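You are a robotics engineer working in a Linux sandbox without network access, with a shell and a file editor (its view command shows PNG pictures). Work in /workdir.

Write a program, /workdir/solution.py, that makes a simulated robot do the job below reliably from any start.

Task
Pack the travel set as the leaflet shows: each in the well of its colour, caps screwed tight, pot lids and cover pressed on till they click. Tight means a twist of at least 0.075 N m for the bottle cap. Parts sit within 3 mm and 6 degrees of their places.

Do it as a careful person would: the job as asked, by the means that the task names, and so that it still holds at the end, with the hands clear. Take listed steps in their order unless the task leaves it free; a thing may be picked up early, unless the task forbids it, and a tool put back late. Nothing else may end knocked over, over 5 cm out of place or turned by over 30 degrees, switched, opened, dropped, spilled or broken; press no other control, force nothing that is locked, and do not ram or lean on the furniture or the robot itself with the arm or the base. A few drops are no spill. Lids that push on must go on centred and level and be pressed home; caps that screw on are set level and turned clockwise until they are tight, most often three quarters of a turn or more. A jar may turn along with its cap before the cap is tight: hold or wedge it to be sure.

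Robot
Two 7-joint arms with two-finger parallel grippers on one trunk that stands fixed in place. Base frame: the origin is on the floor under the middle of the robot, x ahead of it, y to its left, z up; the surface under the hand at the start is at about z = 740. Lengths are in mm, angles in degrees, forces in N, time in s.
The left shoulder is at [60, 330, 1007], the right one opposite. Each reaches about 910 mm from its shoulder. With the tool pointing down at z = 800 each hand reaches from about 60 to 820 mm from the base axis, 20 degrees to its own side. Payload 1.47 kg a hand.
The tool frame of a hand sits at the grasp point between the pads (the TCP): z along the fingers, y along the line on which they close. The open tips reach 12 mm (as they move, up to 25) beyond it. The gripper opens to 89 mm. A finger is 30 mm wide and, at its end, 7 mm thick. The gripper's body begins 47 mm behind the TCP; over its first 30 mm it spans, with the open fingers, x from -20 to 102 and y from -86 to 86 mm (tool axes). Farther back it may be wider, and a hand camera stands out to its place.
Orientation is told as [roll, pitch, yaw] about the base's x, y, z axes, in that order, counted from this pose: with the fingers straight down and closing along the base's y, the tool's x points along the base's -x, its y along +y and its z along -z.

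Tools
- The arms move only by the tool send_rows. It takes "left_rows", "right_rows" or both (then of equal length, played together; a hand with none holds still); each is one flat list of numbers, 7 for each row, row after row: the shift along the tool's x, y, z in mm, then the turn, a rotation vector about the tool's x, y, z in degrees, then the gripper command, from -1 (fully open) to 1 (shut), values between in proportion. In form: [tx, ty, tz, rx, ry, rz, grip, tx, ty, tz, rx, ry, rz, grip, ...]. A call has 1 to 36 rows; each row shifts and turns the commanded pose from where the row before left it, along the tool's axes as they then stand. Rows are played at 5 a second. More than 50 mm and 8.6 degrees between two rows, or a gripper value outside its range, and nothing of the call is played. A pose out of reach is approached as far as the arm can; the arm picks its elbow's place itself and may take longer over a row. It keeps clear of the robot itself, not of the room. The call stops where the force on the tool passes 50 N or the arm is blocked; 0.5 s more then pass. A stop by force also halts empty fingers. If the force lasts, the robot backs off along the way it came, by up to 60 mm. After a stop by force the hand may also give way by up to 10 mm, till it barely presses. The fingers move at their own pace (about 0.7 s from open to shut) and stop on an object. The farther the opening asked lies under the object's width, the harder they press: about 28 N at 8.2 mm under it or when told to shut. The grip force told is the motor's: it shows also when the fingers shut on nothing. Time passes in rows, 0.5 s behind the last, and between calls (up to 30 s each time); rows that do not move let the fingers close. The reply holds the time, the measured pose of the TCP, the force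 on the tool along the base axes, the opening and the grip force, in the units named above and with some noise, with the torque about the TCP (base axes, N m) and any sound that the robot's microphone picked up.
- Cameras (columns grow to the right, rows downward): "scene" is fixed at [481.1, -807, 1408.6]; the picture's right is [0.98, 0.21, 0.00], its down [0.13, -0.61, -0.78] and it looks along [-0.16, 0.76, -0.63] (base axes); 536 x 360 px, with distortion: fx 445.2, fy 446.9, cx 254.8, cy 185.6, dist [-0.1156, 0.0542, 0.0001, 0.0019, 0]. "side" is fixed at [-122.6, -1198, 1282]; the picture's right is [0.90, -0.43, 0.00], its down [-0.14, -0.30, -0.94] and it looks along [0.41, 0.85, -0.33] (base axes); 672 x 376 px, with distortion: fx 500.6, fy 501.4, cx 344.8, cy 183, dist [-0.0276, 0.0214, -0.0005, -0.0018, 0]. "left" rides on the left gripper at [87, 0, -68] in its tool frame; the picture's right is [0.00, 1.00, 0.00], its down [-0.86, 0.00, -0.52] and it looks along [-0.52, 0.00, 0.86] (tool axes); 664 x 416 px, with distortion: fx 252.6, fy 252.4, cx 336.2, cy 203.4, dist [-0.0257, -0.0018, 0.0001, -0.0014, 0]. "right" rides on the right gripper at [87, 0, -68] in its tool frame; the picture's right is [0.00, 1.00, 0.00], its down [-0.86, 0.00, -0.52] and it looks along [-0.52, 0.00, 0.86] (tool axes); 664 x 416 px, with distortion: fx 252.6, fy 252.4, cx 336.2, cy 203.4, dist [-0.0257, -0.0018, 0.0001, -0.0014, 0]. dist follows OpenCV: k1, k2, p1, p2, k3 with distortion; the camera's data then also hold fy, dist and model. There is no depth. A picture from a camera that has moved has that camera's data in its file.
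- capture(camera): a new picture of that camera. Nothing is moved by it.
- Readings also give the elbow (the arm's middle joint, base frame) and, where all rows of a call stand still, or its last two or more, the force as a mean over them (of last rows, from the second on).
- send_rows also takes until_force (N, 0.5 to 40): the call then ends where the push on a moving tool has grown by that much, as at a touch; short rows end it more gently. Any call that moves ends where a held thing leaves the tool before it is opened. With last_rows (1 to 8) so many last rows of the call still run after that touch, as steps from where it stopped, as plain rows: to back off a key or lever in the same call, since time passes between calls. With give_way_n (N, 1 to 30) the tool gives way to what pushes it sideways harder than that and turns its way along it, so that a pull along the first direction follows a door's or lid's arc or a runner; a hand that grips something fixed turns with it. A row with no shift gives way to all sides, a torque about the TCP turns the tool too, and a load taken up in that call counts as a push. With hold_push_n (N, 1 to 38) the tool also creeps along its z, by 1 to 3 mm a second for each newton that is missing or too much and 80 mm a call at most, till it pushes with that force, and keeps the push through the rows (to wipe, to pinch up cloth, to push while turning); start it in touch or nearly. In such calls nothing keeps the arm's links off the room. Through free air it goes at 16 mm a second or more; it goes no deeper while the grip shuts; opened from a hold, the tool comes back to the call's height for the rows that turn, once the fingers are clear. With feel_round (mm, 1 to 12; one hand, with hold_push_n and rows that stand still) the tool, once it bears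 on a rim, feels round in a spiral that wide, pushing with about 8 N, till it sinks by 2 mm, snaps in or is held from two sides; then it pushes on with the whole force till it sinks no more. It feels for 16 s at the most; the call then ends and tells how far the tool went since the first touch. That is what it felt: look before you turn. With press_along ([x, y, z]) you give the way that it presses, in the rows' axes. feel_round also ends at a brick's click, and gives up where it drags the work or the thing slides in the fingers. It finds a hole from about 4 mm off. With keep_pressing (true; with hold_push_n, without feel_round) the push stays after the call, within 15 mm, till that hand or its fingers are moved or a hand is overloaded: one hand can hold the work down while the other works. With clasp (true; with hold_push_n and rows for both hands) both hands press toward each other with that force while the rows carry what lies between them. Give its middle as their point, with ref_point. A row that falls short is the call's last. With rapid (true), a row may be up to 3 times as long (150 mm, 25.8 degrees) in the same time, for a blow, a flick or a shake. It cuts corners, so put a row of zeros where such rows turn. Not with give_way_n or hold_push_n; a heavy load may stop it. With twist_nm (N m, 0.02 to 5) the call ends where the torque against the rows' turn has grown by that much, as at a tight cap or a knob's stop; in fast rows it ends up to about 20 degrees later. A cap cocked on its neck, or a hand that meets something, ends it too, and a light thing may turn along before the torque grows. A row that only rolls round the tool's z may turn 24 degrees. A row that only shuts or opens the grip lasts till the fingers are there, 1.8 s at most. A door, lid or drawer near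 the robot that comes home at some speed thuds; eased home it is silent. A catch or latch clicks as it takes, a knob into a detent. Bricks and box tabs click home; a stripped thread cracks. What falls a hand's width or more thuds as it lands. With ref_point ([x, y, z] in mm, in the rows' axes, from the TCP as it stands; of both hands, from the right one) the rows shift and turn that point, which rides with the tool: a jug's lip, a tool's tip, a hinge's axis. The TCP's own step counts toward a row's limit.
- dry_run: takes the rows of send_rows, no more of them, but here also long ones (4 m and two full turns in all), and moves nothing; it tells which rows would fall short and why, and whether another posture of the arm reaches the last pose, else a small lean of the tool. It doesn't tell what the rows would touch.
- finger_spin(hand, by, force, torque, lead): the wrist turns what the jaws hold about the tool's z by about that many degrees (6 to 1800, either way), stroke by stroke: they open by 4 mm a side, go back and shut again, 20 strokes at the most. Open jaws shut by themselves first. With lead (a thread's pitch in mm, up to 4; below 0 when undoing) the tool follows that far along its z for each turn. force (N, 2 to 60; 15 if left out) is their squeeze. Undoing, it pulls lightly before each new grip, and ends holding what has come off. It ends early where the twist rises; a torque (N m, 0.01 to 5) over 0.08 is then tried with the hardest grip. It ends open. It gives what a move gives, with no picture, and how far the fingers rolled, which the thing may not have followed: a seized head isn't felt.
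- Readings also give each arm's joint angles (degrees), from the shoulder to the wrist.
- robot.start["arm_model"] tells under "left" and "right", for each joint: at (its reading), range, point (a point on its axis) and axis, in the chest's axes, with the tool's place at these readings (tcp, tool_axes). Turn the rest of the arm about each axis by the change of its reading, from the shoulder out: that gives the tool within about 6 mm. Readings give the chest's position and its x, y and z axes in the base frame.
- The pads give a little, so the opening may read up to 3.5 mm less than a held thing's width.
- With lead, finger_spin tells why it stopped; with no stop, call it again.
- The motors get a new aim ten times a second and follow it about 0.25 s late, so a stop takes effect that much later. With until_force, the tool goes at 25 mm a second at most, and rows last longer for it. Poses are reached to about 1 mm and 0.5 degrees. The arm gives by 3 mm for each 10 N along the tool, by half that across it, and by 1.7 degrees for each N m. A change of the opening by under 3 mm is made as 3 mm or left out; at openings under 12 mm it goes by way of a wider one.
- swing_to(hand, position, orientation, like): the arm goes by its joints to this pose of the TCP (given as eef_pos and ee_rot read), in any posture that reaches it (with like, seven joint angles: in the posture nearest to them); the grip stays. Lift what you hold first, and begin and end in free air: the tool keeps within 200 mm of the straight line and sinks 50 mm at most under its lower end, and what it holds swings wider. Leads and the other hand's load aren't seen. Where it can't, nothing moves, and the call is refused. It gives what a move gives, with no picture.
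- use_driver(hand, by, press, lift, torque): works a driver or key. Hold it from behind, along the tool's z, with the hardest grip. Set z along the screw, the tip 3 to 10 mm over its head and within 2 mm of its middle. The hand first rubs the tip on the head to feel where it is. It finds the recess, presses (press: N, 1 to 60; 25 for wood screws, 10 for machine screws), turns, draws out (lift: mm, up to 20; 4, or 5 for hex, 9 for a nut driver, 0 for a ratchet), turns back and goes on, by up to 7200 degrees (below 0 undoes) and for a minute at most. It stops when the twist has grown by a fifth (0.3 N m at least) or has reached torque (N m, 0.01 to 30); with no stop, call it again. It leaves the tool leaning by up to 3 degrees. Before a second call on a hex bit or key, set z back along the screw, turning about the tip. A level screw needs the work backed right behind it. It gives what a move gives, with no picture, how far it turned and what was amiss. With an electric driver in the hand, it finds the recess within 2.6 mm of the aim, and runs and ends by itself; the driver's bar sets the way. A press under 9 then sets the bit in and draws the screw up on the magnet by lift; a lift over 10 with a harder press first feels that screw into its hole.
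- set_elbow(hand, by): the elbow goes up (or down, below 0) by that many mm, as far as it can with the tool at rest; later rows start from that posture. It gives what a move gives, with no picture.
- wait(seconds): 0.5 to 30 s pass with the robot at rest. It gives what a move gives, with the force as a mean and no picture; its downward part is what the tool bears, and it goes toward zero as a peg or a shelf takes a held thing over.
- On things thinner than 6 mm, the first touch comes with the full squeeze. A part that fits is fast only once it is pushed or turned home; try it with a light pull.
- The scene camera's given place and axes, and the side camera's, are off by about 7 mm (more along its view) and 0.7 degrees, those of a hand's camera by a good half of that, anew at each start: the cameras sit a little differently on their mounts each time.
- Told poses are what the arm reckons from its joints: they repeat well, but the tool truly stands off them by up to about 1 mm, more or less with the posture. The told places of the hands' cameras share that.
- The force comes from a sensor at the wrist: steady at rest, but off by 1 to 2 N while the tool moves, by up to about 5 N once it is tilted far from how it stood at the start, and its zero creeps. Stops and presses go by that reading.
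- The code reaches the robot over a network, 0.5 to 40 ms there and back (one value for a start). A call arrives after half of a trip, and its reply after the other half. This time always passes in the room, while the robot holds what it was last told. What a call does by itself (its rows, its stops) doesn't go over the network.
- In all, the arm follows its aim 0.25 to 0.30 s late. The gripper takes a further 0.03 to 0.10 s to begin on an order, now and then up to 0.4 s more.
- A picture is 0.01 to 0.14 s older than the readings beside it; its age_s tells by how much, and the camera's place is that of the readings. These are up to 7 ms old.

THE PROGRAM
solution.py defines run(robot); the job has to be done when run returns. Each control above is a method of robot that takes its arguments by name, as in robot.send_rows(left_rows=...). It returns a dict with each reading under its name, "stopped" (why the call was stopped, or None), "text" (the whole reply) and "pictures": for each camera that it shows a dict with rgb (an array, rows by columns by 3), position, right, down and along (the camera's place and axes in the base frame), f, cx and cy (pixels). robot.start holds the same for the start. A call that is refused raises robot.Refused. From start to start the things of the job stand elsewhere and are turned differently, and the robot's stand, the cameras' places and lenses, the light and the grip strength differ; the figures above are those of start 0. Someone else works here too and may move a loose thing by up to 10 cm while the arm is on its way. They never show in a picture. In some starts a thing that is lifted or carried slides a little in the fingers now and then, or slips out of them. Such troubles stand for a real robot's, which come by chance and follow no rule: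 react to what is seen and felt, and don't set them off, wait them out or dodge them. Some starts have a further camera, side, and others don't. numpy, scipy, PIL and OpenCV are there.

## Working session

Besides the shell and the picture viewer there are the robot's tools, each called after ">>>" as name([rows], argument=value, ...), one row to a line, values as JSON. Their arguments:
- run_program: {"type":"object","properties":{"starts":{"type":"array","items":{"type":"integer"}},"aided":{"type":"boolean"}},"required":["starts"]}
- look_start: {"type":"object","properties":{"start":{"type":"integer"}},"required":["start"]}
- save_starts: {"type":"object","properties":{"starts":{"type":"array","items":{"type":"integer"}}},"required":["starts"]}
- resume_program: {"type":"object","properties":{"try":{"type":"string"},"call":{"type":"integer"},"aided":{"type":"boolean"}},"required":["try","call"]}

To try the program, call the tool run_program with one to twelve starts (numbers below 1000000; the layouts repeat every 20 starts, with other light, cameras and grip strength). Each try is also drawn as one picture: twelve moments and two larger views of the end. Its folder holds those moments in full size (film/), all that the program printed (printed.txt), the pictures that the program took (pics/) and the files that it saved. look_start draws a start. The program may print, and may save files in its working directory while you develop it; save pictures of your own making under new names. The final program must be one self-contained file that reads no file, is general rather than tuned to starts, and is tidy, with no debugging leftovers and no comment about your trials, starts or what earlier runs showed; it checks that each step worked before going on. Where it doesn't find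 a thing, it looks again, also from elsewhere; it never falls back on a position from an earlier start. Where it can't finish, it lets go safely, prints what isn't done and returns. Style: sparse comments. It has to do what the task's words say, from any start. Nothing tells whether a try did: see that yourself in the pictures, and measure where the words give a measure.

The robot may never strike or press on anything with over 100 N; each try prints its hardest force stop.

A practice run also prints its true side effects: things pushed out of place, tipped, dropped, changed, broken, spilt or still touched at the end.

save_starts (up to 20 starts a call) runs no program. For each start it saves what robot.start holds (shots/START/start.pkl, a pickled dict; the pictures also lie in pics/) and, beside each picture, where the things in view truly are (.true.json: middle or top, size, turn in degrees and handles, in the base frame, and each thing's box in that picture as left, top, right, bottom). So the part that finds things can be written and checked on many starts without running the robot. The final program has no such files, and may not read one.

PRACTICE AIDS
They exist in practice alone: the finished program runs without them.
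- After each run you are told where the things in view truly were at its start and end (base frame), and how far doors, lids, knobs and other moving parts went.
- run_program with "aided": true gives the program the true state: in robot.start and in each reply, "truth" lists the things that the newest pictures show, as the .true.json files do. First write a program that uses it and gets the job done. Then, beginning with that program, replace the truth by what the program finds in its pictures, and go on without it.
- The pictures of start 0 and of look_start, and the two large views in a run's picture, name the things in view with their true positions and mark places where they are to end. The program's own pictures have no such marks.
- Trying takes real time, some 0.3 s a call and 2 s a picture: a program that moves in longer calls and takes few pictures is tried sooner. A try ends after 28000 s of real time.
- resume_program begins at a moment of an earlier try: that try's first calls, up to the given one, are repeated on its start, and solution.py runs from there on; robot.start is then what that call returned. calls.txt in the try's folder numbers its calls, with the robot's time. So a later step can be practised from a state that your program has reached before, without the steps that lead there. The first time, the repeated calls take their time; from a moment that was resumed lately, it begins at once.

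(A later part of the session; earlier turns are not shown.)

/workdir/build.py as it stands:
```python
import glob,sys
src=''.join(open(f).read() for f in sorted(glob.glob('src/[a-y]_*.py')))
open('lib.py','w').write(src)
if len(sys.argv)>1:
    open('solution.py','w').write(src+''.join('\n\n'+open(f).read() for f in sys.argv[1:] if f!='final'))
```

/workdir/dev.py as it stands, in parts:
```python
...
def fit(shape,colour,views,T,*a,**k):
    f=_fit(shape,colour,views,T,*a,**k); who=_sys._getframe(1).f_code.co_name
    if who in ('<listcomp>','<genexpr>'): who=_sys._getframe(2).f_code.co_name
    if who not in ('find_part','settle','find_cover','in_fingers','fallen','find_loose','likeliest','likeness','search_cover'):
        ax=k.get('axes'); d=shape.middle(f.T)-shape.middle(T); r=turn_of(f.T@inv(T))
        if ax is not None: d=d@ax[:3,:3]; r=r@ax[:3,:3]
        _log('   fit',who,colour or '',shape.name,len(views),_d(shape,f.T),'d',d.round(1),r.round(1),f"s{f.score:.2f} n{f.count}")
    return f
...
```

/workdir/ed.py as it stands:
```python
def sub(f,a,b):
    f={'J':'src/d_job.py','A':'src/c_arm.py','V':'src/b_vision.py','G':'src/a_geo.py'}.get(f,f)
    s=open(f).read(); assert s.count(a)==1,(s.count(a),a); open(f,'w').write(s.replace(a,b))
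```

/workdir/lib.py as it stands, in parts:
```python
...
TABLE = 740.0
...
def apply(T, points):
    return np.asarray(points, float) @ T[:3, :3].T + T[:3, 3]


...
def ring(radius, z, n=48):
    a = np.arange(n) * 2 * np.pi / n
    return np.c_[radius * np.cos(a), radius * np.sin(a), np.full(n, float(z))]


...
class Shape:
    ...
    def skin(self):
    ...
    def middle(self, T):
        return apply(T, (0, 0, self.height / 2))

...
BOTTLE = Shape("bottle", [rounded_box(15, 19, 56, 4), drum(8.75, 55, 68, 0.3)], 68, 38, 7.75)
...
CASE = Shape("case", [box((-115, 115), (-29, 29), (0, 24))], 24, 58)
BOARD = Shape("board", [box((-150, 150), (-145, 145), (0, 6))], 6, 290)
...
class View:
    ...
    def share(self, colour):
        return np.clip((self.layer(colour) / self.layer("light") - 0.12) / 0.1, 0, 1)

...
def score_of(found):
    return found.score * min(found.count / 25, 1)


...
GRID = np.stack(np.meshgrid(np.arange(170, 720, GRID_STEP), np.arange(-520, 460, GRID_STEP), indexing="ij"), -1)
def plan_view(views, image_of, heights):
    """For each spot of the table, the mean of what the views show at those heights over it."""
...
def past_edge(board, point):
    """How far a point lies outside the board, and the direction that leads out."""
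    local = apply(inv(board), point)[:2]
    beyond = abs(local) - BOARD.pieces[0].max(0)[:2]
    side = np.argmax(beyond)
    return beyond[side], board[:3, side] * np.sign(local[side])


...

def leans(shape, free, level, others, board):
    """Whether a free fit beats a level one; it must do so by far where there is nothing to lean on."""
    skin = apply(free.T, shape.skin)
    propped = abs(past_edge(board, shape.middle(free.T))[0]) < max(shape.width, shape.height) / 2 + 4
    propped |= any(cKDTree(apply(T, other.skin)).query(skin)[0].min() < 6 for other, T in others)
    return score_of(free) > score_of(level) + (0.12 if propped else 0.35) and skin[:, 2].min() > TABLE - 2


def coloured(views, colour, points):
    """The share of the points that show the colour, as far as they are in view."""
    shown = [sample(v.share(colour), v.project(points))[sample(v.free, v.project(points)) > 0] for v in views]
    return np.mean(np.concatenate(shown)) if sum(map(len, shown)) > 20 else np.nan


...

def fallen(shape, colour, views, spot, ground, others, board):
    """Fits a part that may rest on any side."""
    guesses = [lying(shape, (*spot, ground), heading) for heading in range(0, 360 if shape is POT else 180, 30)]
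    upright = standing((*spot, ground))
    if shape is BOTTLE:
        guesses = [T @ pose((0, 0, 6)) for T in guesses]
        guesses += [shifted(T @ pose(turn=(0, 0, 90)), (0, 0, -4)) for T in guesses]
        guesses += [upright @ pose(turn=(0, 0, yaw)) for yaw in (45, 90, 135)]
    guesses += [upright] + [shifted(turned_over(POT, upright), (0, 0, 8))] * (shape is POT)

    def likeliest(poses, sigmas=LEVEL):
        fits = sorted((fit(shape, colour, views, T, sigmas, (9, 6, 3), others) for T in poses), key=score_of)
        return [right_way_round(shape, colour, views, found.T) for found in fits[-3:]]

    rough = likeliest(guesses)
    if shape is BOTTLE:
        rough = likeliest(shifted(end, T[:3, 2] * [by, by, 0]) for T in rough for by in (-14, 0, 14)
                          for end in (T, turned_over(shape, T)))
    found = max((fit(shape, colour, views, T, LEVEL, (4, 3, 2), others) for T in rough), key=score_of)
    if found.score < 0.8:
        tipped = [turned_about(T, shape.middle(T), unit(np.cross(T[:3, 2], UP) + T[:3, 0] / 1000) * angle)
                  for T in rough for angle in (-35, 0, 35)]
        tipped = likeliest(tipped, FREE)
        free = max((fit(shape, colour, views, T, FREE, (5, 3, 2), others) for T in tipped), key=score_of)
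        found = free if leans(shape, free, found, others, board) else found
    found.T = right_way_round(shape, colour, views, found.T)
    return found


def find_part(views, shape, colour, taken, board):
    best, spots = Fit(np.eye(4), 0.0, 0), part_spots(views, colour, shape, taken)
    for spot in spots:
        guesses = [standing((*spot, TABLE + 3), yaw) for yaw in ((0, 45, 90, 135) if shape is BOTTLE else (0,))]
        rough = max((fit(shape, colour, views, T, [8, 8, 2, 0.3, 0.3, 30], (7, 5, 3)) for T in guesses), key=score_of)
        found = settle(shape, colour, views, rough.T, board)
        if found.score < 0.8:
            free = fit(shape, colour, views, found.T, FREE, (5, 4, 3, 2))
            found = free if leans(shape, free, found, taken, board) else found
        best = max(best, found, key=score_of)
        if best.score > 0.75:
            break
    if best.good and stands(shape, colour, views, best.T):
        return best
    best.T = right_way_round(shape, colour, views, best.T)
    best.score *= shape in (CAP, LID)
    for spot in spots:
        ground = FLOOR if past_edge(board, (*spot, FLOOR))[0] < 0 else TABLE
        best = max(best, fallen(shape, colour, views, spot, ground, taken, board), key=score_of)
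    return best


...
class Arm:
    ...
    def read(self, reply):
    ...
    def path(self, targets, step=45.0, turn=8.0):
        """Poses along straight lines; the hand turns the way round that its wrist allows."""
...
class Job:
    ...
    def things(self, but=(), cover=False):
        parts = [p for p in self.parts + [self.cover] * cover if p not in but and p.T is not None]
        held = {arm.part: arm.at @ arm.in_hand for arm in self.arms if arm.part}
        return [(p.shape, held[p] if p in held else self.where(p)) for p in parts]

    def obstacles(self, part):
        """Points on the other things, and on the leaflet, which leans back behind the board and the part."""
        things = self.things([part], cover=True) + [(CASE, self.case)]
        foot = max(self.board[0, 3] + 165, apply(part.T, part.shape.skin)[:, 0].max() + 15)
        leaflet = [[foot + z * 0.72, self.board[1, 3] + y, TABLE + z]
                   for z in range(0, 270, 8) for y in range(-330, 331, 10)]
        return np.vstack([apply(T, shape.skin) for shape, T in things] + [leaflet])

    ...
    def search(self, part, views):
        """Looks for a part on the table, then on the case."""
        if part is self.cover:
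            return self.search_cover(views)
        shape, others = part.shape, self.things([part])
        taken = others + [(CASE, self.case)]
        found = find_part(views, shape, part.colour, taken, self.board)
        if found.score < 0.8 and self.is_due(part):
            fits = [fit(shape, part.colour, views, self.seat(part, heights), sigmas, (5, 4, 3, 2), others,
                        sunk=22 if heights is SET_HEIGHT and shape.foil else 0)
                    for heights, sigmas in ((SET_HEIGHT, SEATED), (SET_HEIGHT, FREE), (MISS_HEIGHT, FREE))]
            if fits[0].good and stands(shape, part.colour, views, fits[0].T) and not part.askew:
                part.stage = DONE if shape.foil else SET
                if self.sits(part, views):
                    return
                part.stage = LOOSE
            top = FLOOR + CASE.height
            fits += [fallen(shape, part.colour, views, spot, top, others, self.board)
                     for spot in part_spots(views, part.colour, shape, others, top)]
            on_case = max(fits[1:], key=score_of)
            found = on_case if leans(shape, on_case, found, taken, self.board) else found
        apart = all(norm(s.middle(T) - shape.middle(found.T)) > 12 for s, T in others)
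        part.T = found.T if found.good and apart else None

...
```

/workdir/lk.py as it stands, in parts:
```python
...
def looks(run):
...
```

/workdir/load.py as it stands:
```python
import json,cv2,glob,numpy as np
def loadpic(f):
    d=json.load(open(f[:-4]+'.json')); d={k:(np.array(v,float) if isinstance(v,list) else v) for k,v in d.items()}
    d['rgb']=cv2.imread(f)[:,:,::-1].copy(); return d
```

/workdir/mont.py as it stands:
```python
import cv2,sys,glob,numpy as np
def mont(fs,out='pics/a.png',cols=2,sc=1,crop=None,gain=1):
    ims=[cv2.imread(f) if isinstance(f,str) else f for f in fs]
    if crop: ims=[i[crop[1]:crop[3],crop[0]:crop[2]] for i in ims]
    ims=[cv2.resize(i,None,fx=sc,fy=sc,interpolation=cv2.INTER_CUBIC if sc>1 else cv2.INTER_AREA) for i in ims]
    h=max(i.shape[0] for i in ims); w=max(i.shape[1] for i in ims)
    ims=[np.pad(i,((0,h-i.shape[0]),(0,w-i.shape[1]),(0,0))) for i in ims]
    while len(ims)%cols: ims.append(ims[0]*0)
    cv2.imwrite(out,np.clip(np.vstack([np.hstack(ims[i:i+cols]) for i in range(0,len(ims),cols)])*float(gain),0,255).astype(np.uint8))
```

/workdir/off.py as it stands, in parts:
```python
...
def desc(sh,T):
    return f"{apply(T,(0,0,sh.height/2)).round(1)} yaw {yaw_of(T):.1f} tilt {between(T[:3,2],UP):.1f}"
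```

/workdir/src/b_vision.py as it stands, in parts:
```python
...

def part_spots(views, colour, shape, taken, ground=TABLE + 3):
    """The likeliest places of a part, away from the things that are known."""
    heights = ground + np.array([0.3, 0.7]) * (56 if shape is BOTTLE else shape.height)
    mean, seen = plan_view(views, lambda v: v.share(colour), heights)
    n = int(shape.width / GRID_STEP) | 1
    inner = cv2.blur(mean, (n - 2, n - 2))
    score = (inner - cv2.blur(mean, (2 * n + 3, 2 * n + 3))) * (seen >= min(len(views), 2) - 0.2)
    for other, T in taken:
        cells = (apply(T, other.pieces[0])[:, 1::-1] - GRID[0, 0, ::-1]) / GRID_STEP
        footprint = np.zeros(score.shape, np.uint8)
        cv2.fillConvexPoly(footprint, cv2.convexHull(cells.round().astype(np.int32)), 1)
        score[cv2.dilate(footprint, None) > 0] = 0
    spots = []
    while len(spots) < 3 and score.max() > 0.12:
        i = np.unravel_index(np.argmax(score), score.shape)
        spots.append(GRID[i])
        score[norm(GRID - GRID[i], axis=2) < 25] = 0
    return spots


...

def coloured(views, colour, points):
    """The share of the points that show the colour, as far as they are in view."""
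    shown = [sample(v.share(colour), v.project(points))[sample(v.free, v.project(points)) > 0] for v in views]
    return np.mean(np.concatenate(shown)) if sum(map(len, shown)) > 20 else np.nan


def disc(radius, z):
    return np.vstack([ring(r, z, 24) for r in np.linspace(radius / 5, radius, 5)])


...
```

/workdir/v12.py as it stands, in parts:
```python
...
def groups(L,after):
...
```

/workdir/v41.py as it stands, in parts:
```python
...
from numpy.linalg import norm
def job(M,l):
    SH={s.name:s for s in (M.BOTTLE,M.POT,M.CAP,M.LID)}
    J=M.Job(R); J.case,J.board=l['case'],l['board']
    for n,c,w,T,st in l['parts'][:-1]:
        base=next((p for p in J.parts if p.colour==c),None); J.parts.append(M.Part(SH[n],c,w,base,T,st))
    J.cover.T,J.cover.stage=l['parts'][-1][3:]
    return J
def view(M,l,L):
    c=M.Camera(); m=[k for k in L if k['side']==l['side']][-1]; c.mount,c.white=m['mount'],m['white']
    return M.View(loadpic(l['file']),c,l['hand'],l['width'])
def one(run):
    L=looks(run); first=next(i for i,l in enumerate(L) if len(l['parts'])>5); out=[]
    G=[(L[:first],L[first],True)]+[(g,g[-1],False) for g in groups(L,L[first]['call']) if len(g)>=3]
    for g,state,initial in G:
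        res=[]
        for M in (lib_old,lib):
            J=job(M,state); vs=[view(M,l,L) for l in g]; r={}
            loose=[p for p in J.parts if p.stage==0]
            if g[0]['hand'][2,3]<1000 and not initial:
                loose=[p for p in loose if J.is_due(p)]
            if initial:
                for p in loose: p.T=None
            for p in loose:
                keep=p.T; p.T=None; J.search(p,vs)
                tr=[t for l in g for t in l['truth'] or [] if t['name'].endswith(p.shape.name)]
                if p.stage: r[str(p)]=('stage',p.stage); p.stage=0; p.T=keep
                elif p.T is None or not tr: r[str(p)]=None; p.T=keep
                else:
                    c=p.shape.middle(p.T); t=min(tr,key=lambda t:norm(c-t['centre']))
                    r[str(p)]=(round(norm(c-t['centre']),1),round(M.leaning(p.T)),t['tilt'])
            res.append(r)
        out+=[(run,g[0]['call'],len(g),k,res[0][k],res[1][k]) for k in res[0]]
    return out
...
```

View /workdir/pics/a.png

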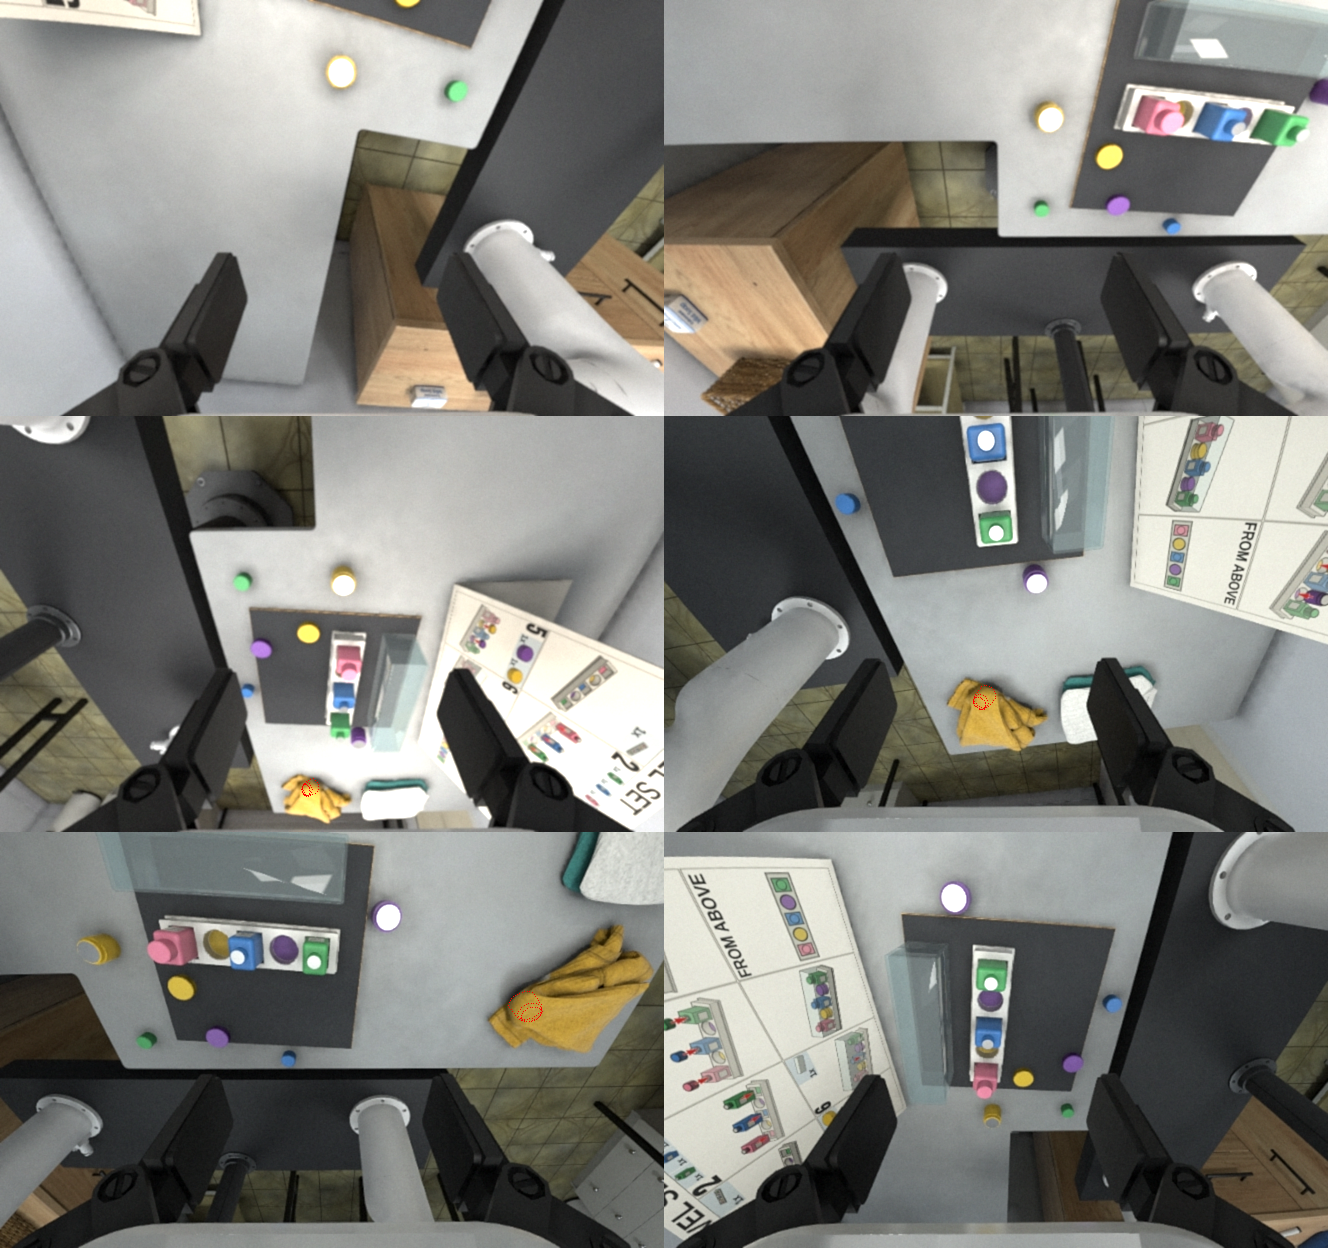

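```bash
cd /workdir && cat > v43.py <<'EOF'
# rank, peak score and ring share of true and false spots
from v41 import *
import cv2
M=lib
def peaks(views,colour,shape,taken,ground=M.TABLE+3):
    heights = ground + np.array([0.3, 0.7]) * (56 if shape is M.BOTTLE else shape.height)
    mean, seen = M.plan_view(views, lambda v: v.share(colour), heights)
    n = int(shape.width / M.GRID_STEP) | 1
    inner = cv2.blur(mean, (n - 2, n - 2))
    score = (inner - cv2.blur(mean, (2 * n + 3, 2 * n + 3))) * (seen >= min(len(views), 2) - 0.2)
    for other, T in taken:
        cells = (M.apply(T, other.pieces[0])[:, 1::-1] - M.GRID[0, 0, ::-1]) / M.GRID_STEP
        footprint = np.zeros(score.shape, np.uint8)
        cv2.fillConvexPoly(footprint, cv2.convexHull(cells.round().astype(np.int32)), 1)
        score[cv2.dilate(footprint, None) > 0] = 0
    out=[]
    while len(out)<10 and score.max()>0.06:
        i = np.unravel_index(np.argmax(score), score.shape); s=M.GRID[i]
        R_=[M.coloured(views,colour,M.ring(r,heights.mean())+[*s,0]) for r in (40,55,70)]
        out.append((s,float(score[i]),R_))
        score[norm(M.GRID - s, axis=2) < 25] = 0
    return out
def one(run):
    L=looks(run); first=next(i for i,l in enumerate(L) if len(l['parts'])>5); out=[]
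    G=[(L[:6],L[first])]+[(g,g[-1]) for g in groups(L,L[first]['call']) if len(g)>=3 and g[0]['hand'][2,3]>1000]
    for g,state in G:
        J=job(M,state); vs=[view(M,l,L) for l in g]
        for p in J.parts:
            if p.stage or p.T is None: continue
            c=p.shape.middle(p.T)
            tr=[t for l in g for t in l['truth'] or [] if t['name'].endswith(p.shape.name)]
            if not tr or min(norm(c-t['centre']) for t in tr)>4: continue
            out.append((run,g[0]['call'],str(p),c[:2],peaks(vs,p.colour,p.shape,J.things([p])+[(M.CASE,J.case)])))
    return out
if __name__=='__main__':
    runs=[os.path.basename(d) for r in sys.argv[1:] for d in sorted(glob.glob(f'runs/{r}_*')) if os.path.exists(d+'/looks.pkl')]
    with Pool(2) as p: A=sum(p.map(one,runs,1),[])
    pickle.dump(A,open('/tmp/v43.pkl','wb'))
EOF
time OMP_NUM_THREADS=1 python v43.py 027 029 043 044 051 && python - <<'EOF'
import pickle,numpy as np,collections
from numpy.linalg import norm
np.set_printoptions(suppress=True,precision=2)
A=pickle.load(open('/tmp/v43.pkl','rb')); T=collections.defaultdict(list); F=collections.defaultdict(list)
for run,call,name,c,P in A:
    k=next((i for i,p in enumerate(P) if norm(p[0]-c)<14),None)
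    if k is None: print('missing',run,call,name,c.round(),len(P)); continue
    T[name].append([k,P[k][1],*P[k][2]])
    if k>0: print(run,call,name,k,round(P[k][1],2),[(p[0].tolist(),round(p[1],2),np.round(p[2],2).tolist()) for p in P[:k]][:3])
    F[name]+=[[p[1],*p[2]] for p in P if norm(p[0]-c)>40 and p[1]>.12]
for n in T:
    t=np.array(T[n]); f=np.array(F[n]).reshape(-1,4); print(n,len(t),'true min',t.min(0),'max',t.max(0),'| false',len(f),f.max(0) if len(f) else '',np.nanpercentile(f,10,0) if len(f) else '')
EOF
```

```text
027_start22 5 purple pot 1 0.29 [([458.0, 245.0], 0.31, [0.019999999552965164, 0.0, 0.0])]
027_start22 130 purple pot 1 0.29 [([458.0, 245.0], 0.31, [0.019999999552965164, 0.0, 0.0])]
027_start30 268 yellow pot 2 0.31 [([467.0, -520.0], 0.33, [0.6899999976158142, 0.6600000262260437, 0.6399999856948853]), ([395.0, -454.0], 0.32, [0.5, 0.4000000059604645, 0.27000001072883606])]
027_start35 5 yellow pot 2 0.36 [([284.0, -520.0], 0.38, [0.6600000262260437, 0.4300000071525574, 0.3199999928474426]), ([329.0, -520.0], 0.37, [0.6399999856948853, 0.550000011920929, 0.4300000071525574])]
029_start22 5 purple pot 1 0.3 [([458.0, 245.0], 0.31, [0.019999999552965164, 0.0, 0.0])]
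029_start27 5 purple pot 3 0.27 [([719.0, 110.0], 0.34, [0.0, 0.029999999329447746, 0.03999999910593033]), ([719.0, 47.0], 0.29, [0.0, 0.05000000074505806, 0.029999999329447746]), ([254.0, 86.0], 0.27, [0.03999999910593033, 0.0, 0.0])]
043_start52 5 yellow pot 1 0.41 [([230.0, -304.0], 0.41, [0.23000000417232513, 0.15000000596046448, 0.10999999940395355])]
043_start55 5 yellow pot 2 0.35 [([284.0, -520.0], 0.39, [0.6499999761581421, 0.4099999964237213, 0.30000001192092896]), ([326.0, -520.0], 0.36, [0.6600000262260437, 0.5099999904632568, 0.3700000047683716])]
043_start56 5 yellow pot 1 0.38 [([170.0, -466.0], 0.4, [0.4099999964237213, 0.28999999165534973, 0.20999999344348907])]
043_start57 84 yellow pot 1 0.4 [([293.0, -520.0], 0.46, [0.6899999976158142, 0.4300000071525574, 0.3799999952316284])]
044_start62 5 purple pot 1 0.31 [([458.0, 245.0], 0.32, [0.019999999552965164, 0.0, 0.0])]
044_start63 5 yellow pot 1 0.43 [([230.0, -301.0], 0.43, [0.2199999988079071, 0.18000000715255737, 0.15000000596046448])]
044_start75 5 yellow pot 3 0.34 [([281.0, -520.0], 0.37, [0.6100000143051147, 0.44999998807907104, 0.3499999940395355]), ([329.0, -520.0], 0.36, [0.6499999761581421, 0.5799999833106995, 0.4699999988079071]), ([296.0, -499.0], 0.34, [0.5099999904632568, 0.4000000059604645, 0.25])]
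044_start75 240 yellow pot 3 0.33 [([281.0, -520.0], 0.37, [0.6200000047683716, 0.44999998807907104, 0.36000001430511475]), ([332.0, -520.0], 0.36, [0.6299999952316284, 0.5799999833106995, 0.47999998927116394]), ([296.0, -499.0], 0.34, [0.5299999713897705, 0.4000000059604645, 0.25])]
044_start75 289 yellow pot 3 0.32 [([284.0, -520.0], 0.43, [0.6399999856948853, 0.4399999976158142, 0.3700000047683716]), ([302.0, -502.0], 0.39, [0.5, 0.4000000059604645, 0.27000001072883606]), ([329.0, -520.0], 0.36, [0.6100000143051147, 0.5, 0.38999998569488525])]
pink bottle 44 true min [0.   0.45 0.06 0.   0.  ] max [0.   0.64 0.15 0.08 0.06] | false 84 [0.27 0.16 0.12 0.11] [0.13 0.   0.   0.  ]
blue bottle 51 true min [0.   0.52 0.07 0.   0.  ] max [0.   0.63 0.16 0.09 0.09] | false 172 [0.32 0.17 0.15 0.14] [0.13 0.   0.   0.  ]
green bottle 54 true min [0.   0.51 0.   0.   0.  ] max [0.   0.63 0.14 0.07 0.08] | false 145 [0.28 0.21 0.15 0.13] [0.13 0.   0.   0.  ]
pink cap 55 true min [0.   0.69 0.   0.   0.  ] max [0.   0.81 0.07 0.08 0.07] | false 247 [0.57 0.28 0.15 0.12] [0.13 0.   0.   0.  ]
blue cap 58 true min [0.   0.64 0.   0.   0.  ] max [0.   0.79 0.12 0.11 0.11] | false 318 [0.55 0.34 0.22 0.18] [0.14 0.   0.   0.  ]
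green cap 66 true min [0.   0.75 0.   0.   0.  ] max [0.   0.81 0.05 0.1  0.11] | false 321 [0.45 0.31 0.2  0.13] [0.14 0.   0.   0.  ]
yellow pot 66 true min [0.   0.31 0.   0.   0.  ] max [3.   0.56 0.05 0.11 0.21] | false 594 [0.46 0.77 0.73 0.7 ] [0.23 0.12 0.08 0.06]
purple pot 71 true min [0.   0.27 0.   0.   0.  ] max [3.   0.53 0.   0.   0.  ] | false 174 [0.34 0.16 0.05 0.05] [0.13 0.   0.   0.  ]
yellow lid 75 true min [0.   0.66 0.   0.   0.  ] max [0.   0.79 0.06 0.17 0.24] | false 675 [0.69 0.77 0.71 0.68] [0.25 0.13 0.1  0.07]
purple lid 80 true min [0.  0.6 0.  0.  0. ] max [0.   0.77 0.   0.   0.  ] | false 144 [0.56 0.15 0.04 0.06] [0.13 0.   0.   0.  ]
real	0m38.820s
user	1m12.376s
sys	0m3.301s
```

```bash
cd /workdir && python - <<'EOF'
from ed import sub
sub('V','''    """The likeliest places of a part, away from the things that are known."""''','''    """The likeliest places of a part, away from the things that are known and from large patches of its colour."""''')
sub('V','''    while len(spots) < 3 and score.max() > 0.12:
        i = np.unravel_index(np.argmax(score), score.shape)
        spots.append(GRID[i])
        score[norm(GRID - GRID[i], axis=2) < 25] = 0
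    return spots
''','''    while len(spots) < 5 and score.max() > 0.12:
        spot = GRID[np.unravel_index(np.argmax(score), score.shape)]
        score[norm(GRID - spot, axis=2) < 25] = 0
        if not coloured(views, colour, ring(45, heights.mean()) + (*spot, 0)) > 0.33:
            spots.append(spot)
    return spots
''')
s=open('src/b_vision.py').read()
i=s.index('def coloured('); j=s.index('def disc(')
blk=s[i:j]; s=s[:i]+s[j:]
k=s.index('def part_spots('); s=s[:k]+blk+s[k:]
open('src/b_vision.py','w').write(s)
EOF
python build.py && sed -i 's/for M in (lib_old,lib):/for M in LIBS:/; s/^def job(M,l)/LIBS=(lib_old,lib)\ndef job(M,l)/' v41.py && time OMP_NUM_THREADS=1 timeout 570 python v41.py 029 044
```

```text
274 bad old 5 new 3
029_start23 5 14 purple lid (np.float64(2.4), 0, 15) (np.float64(2.4), 0, 15)
029_start38 5 14 blue cap (np.float64(0.9), 26, 17) (np.float64(1.0), 26, 17)
029_start38 204 6 blue cap (np.float64(1.0), 26, 16) (np.float64(1.0), 26, 16)
044_start75 240 6 yellow pot (np.float64(266.0), 90, 0) (np.float64(1.1), 0, 0)
044_start75 289 8 yellow pot (np.float64(264.8), 90, 0) (np.float64(1.2), 0, 0)
real	5m49.400s
user	11m23.630s
sys	0m2.129s
```

```bash
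cd /workdir && ls -d runs/*/looks.pkl | cut -d/ -f2 | cut -c1-3 | uniq -c | tr '\n' ' '; sed -e 's/G=\[(L\[:first\],L\[first\],True)\]+/G=/' -e "s/first=next(i for i,l in enumerate(L) if len(l\['parts'\])>5)/first=next((i for i,l in enumerate(L) if len(l['parts'])>5),None)/" -e "s/; out=\[\]$/; out=[]\n    if first is None: return []/" -e "s/if g\[0\]\['hand'\]\[2,3\]<1000 and not initial:/if True:/" v41.py > v44.py && time OMP_NUM_THREADS=1 timeout 570 python v44.py 025 026 027 028 030 031 032 033 034 035 036 037 038 039 040 041 | sed 's/np.float64//g'
```

```text
      4 015       1 016       1 017       1 018       4 019       1 020       1 021       1 022       8 023       3 024       3 025       3 026      12 027       1 028      11 029       1 030       1 031       1 032       1 033       1 034       1 035       1 036       1 038       1 039       1 040       1 041      11 043       8 044       1 045       1 046       1 047       1 048       2 051 
real	9m30.015s
user	0m0.327s
sys	0m0.059s
```

```bash
cd /workdir && pkill -f v44.py; sed -i 's/^def one(run):/def one(run):\n    try: r=one_(run)\n    except Exception as e: print(run,"ERR",repr(e)[:80],flush=True); return []\n    for a in r:\n        if a[4]!=a[5] and (bad(a[4]) or bad(a[5])): print(*a,flush=True)\n    print(run,len(r),flush=True); return r\ndef bad(r): return r is None or (r[0]!="stage" and (r[0]>3 or abs(r[1]-r[2])>7))\ndef one_(run):/' v44.py && (OMP_NUM_THREADS=1 timeout 3000 python v44.py 025 026 027 028 030 031 032 033 034 035 036 038 039 040 041 > /tmp/v44.out 2>&1; echo done >> /tmp/v44.out) & sleep 560; sed 's/np.float64//g' /tmp/v44.out
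```

```text
025_start11 2
025_start8 4
025_start3 11
026_start3 16
026_start8 14
027_start20 6
027_start21 0
027_start22 1
027_start29 0
027_start30 1
027_start32 0
027_start33 0
027_start35 0
027_start36 0
026_start11 68 6 pink bottle ((1.4), 53, 53) ((4.4), 90, 53)
026_start11 10
027_start37 2
027_start39 4
027_start38 215 6 blue cap ((0.7), 25, 16) ((0.6), 25, 16)
027_start38 2
030_start28 0
031_start31 0
032_start34 0
028_start29 0
033_start34 0
034_start28 0
035_start31 0
036_start34 0
039_start21 5
```

```bash
cd /workdir && sleep 45; tail -8 /tmp/v44.out | sed 's/np.float64//g'; cat > v42.py <<'EOF'
from v41 import *
from off import draw,mont,desc
M=lib
L=looks('026_start11'); g=[g for g in groups(L,50) if g[0]['call']==68][0]
J=job(M,g[-1]); vs=[view(M,l,L) for l in g]
p=next(p for p in J.parts if str(p)=='pink bottle'); p.T=None
ol=M.leans
def l2(shape,free,level,others,board):
    r=ol(shape,free,level,others,board); skin=M.apply(free.T,shape.skin)
    print(r,desc(shape,free.T),round(M.score_of(free),2),round(M.score_of(level),2),'low',skin[:,2].min().round(1),M.past_edge(board,shape.middle(free.T))[0].round(),sorted((round(M.cKDTree(M.apply(T,o.skin)).query(skin)[0].min()),o.name) for o,T in others)[:2]); return r
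M.leans=l2
J.search(p,vs); print(desc(M.BOTTLE,p.T))
print({(t['name'],*t['centre'],t['tilt']) for l in g for t in l['truth'] if 'centre' in t and norm(M.BOTTLE.middle(p.T)-t['centre'])<70})
print([(str(q),desc(q.shape,q.T)) for q in J.parts if q.T is not None and norm(M.BOTTLE.middle(p.T)-q.T[:3,3])<80])
EOF
python v42.py
```

```text
031_start31 0
032_start34 0
028_start29 0
033_start34 0
034_start28 0
035_start31 0
036_start34 0
039_start21 5
False [255.4  -4.2 783.2] yaw 107.5 tilt 4.3 0.19 0.16 low 747.9 -23.0 [(2, 'cap'), (35, 'cap')]
False [240.8  10.2 782. ] yaw -2.0 tilt 2.5 0.14 0.14 low 747.2 -8.0 [(1, 'cap'), (46, 'pot')]
False [238.7 -22.2 780.8] yaw -7.7 tilt 8.9 0.22 0.19 low 744.5 -6.0 [(1, 'cap'), (54, 'cap')]
False [ 399.6 -244.4  778.1] yaw -3.0 tilt 3.6 0.16 0.16 low 743.0 -26.0 [(1, 'bottle'), (1, 'case')]
False [265.3  -2.2 761.6] yaw -149.0 tilt 62.6 0.21 0.19 low 733.0 -30.0 [(1, 'cap'), (15, 'cap')]
False [235.1  11.3 780.4] yaw -30.8 tilt 38.0 0.12 0.13 low 741.4 -2.0 [(0, 'cap'), (43, 'pot')]
False [235.9  -8.3 779.8] yaw 113.6 tilt 2.7 0.07 0.05 low 744.9 -3.0 [(0, 'cap'), (53, 'cap')]
True [ 401.9 -204.1  782. ] yaw -177.8 tilt 50.1 0.49 0.26 low 747.2 -66.0 [(1, 'case'), (15, 'bottle')]
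False [ 402.  -195.   790.1] yaw -178.7 tilt 52.8 0.92 0.57 low 755.9 -75.0 [(23, 'bottle'), (41, 'bottle')]
False [ 402.  -195.1  790.1] yaw -178.7 tilt 52.9 0.92 0.61 low 756.0 -75.0 [(23, 'bottle'), (41, 'bottle')]
False [269.3  22.3 800.8] yaw 127.2 tilt 5.4 0.12 0.11 low 765.2 -6.0 [(10, 'cap'), (27, 'cap')]
False [401.2 -15.  779.3] yaw -84.9 tilt 50.7 0.41 0.29 low 746.6 -45.0 [(17, 'lid'), (51, 'cap')]
False [401.4 -15.  779.3] yaw -85.7 tilt 50.9 0.41 0.29 low 746.7 -45.0 [(17, 'lid'), (51, 'cap')]
True [ 402.2 -191.8  789. ] yaw -179.0 tilt 90.0 0.61 0.49 low 770.0 -79.0 [(0, 'case'), (25, 'bottle')]
[ 402.2 -191.8  789. ] yaw -179.0 tilt 90.0
{('travel bottle', 403.0, -196.0, 790.0, 53)}
[('pink bottle', '[ 402.2 -191.8  789. ] yaw -179.0 tilt 90.0')]
```

```bash
cd /workdir && pkill -f v44.py; python - <<'EOF'
from ed import sub
sub('V','''def leans(shape, free, level, others, board):
    """Whether a free fit beats a level one; it must do so by far where there is nothing to lean on."""
    skin = apply(free.T, shape.skin)
    propped = abs(past_edge(board, shape.middle(free.T))[0]) < max(shape.width, shape.height) / 2 + 4
    propped |= any(cKDTree(apply(T, other.skin)).query(skin)[0].min() < 6 for other, T in others)
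    return score_of(free) > score_of(level) + (0.12 if propped else 0.35) and skin[:, 2].min() > TABLE - 2
''','''def leans(shape, free, level, props):
    """Whether a free fit beats a level one; it must do so by far where there is nothing to lean on."""
    skin = apply(free.T, shape.skin)
    margin = 0.12 if props.query(skin)[0].min() < 6 else 0.35
    return score_of(free) > score_of(level) + margin and skin[:, 2].min() > TABLE - 2
''')
sub('V','def fallen(shape, colour, views, spot, ground, others, board):','def fallen(shape, colour, views, spot, ground, others, props):')
sub('V','leans(shape, free, found, others, board)','leans(shape, free, found, props)')
sub('V','leans(shape, free, found, taken, board)','leans(shape, free, found, props)')
sub('V','def find_part(views, shape, colour, taken, board):','def find_part(views, shape, colour, taken, board, props):')
sub('V','fallen(shape, colour, views, spot, ground, taken, board)','fallen(shape, colour, views, spot, ground, taken, props)')
sub('J','''        shape, others = part.shape, self.things([part])
        taken = others + [(CASE, self.case)]
        found = find_part(views, shape, part.colour, taken, self.board)
''','''        shape, others, props = part.shape, self.things([part]), self.props(part)
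        found = find_part(views, shape, part.colour, others + [(CASE, self.case)], self.board, props)
''')
sub('J','spot, top, others, self.board)','spot, top, others, props)')
sub('J','leans(shape, on_case, found, taken, self.board)','leans(shape, on_case, found, props)')
sub('J','''    def obstacles(self, part):
        """Points on the other things, and on the leaflet, which leans back behind the board and the part."""
        things = self.things([part], cover=True) + [(CASE, self.case)]
''','''    def surroundings(self, part):
        things = self.things([part], cover=True) + [(CASE, self.case)]
        return np.vstack([apply(T, shape.skin) for shape, T in things])

    def props(self, part):
        """What a part could lean on: the other things and the board's rim."""
        rim = BOARD.skin[np.any(abs(BOARD.skin[:, :2]) > BOARD.skin[:, :2].max(0) - 1, 1)]
        return cKDTree(np.vstack([self.surroundings(part), apply(self.board, rim)]))

    def obstacles(self, part):
        """Points on the other things, and on the leaflet, which leans back behind the board and the part."""
''')
sub('J','return np.vstack([apply(T, shape.skin) for shape, T in things] + [leaflet])','return np.vstack([self.surroundings(part), leaflet])')
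EOF
python build.py; sed -i 's/for M in LIBS:/for M in LIBS[1:]*2 if 0 else LIBS:/' v44.py; (OMP_NUM_THREADS=1 timeout 3000 python v44.py 026 025 038 039 040 041 > /tmp/v44.out 2>&1; echo done >> /tmp/v44.out) & sleep 575; sed 's/np.float64//g' /tmp/v44.out
```

```text
026_start3 16
026_start8 14
025_start11 2
026_start11 10
025_start8 4
025_start3 11
039_start21 5
040_start21 10
041_start21 4
```

```bash
cd /workdir && sed 's/np.float64//g' /tmp/v44.out | tail -12; sed -i "s/'find_part','settle'/'find_part','settle','<lambda>'/" dev.py; python build.py dev.py; awk 'length>120{print FILENAME": "FNR}' src/*.py
```

```text
026_start3 16
026_start8 14
025_start11 2
026_start11 10
025_start8 4
025_start3 11
039_start21 5
040_start21 10
041_start21 4
```

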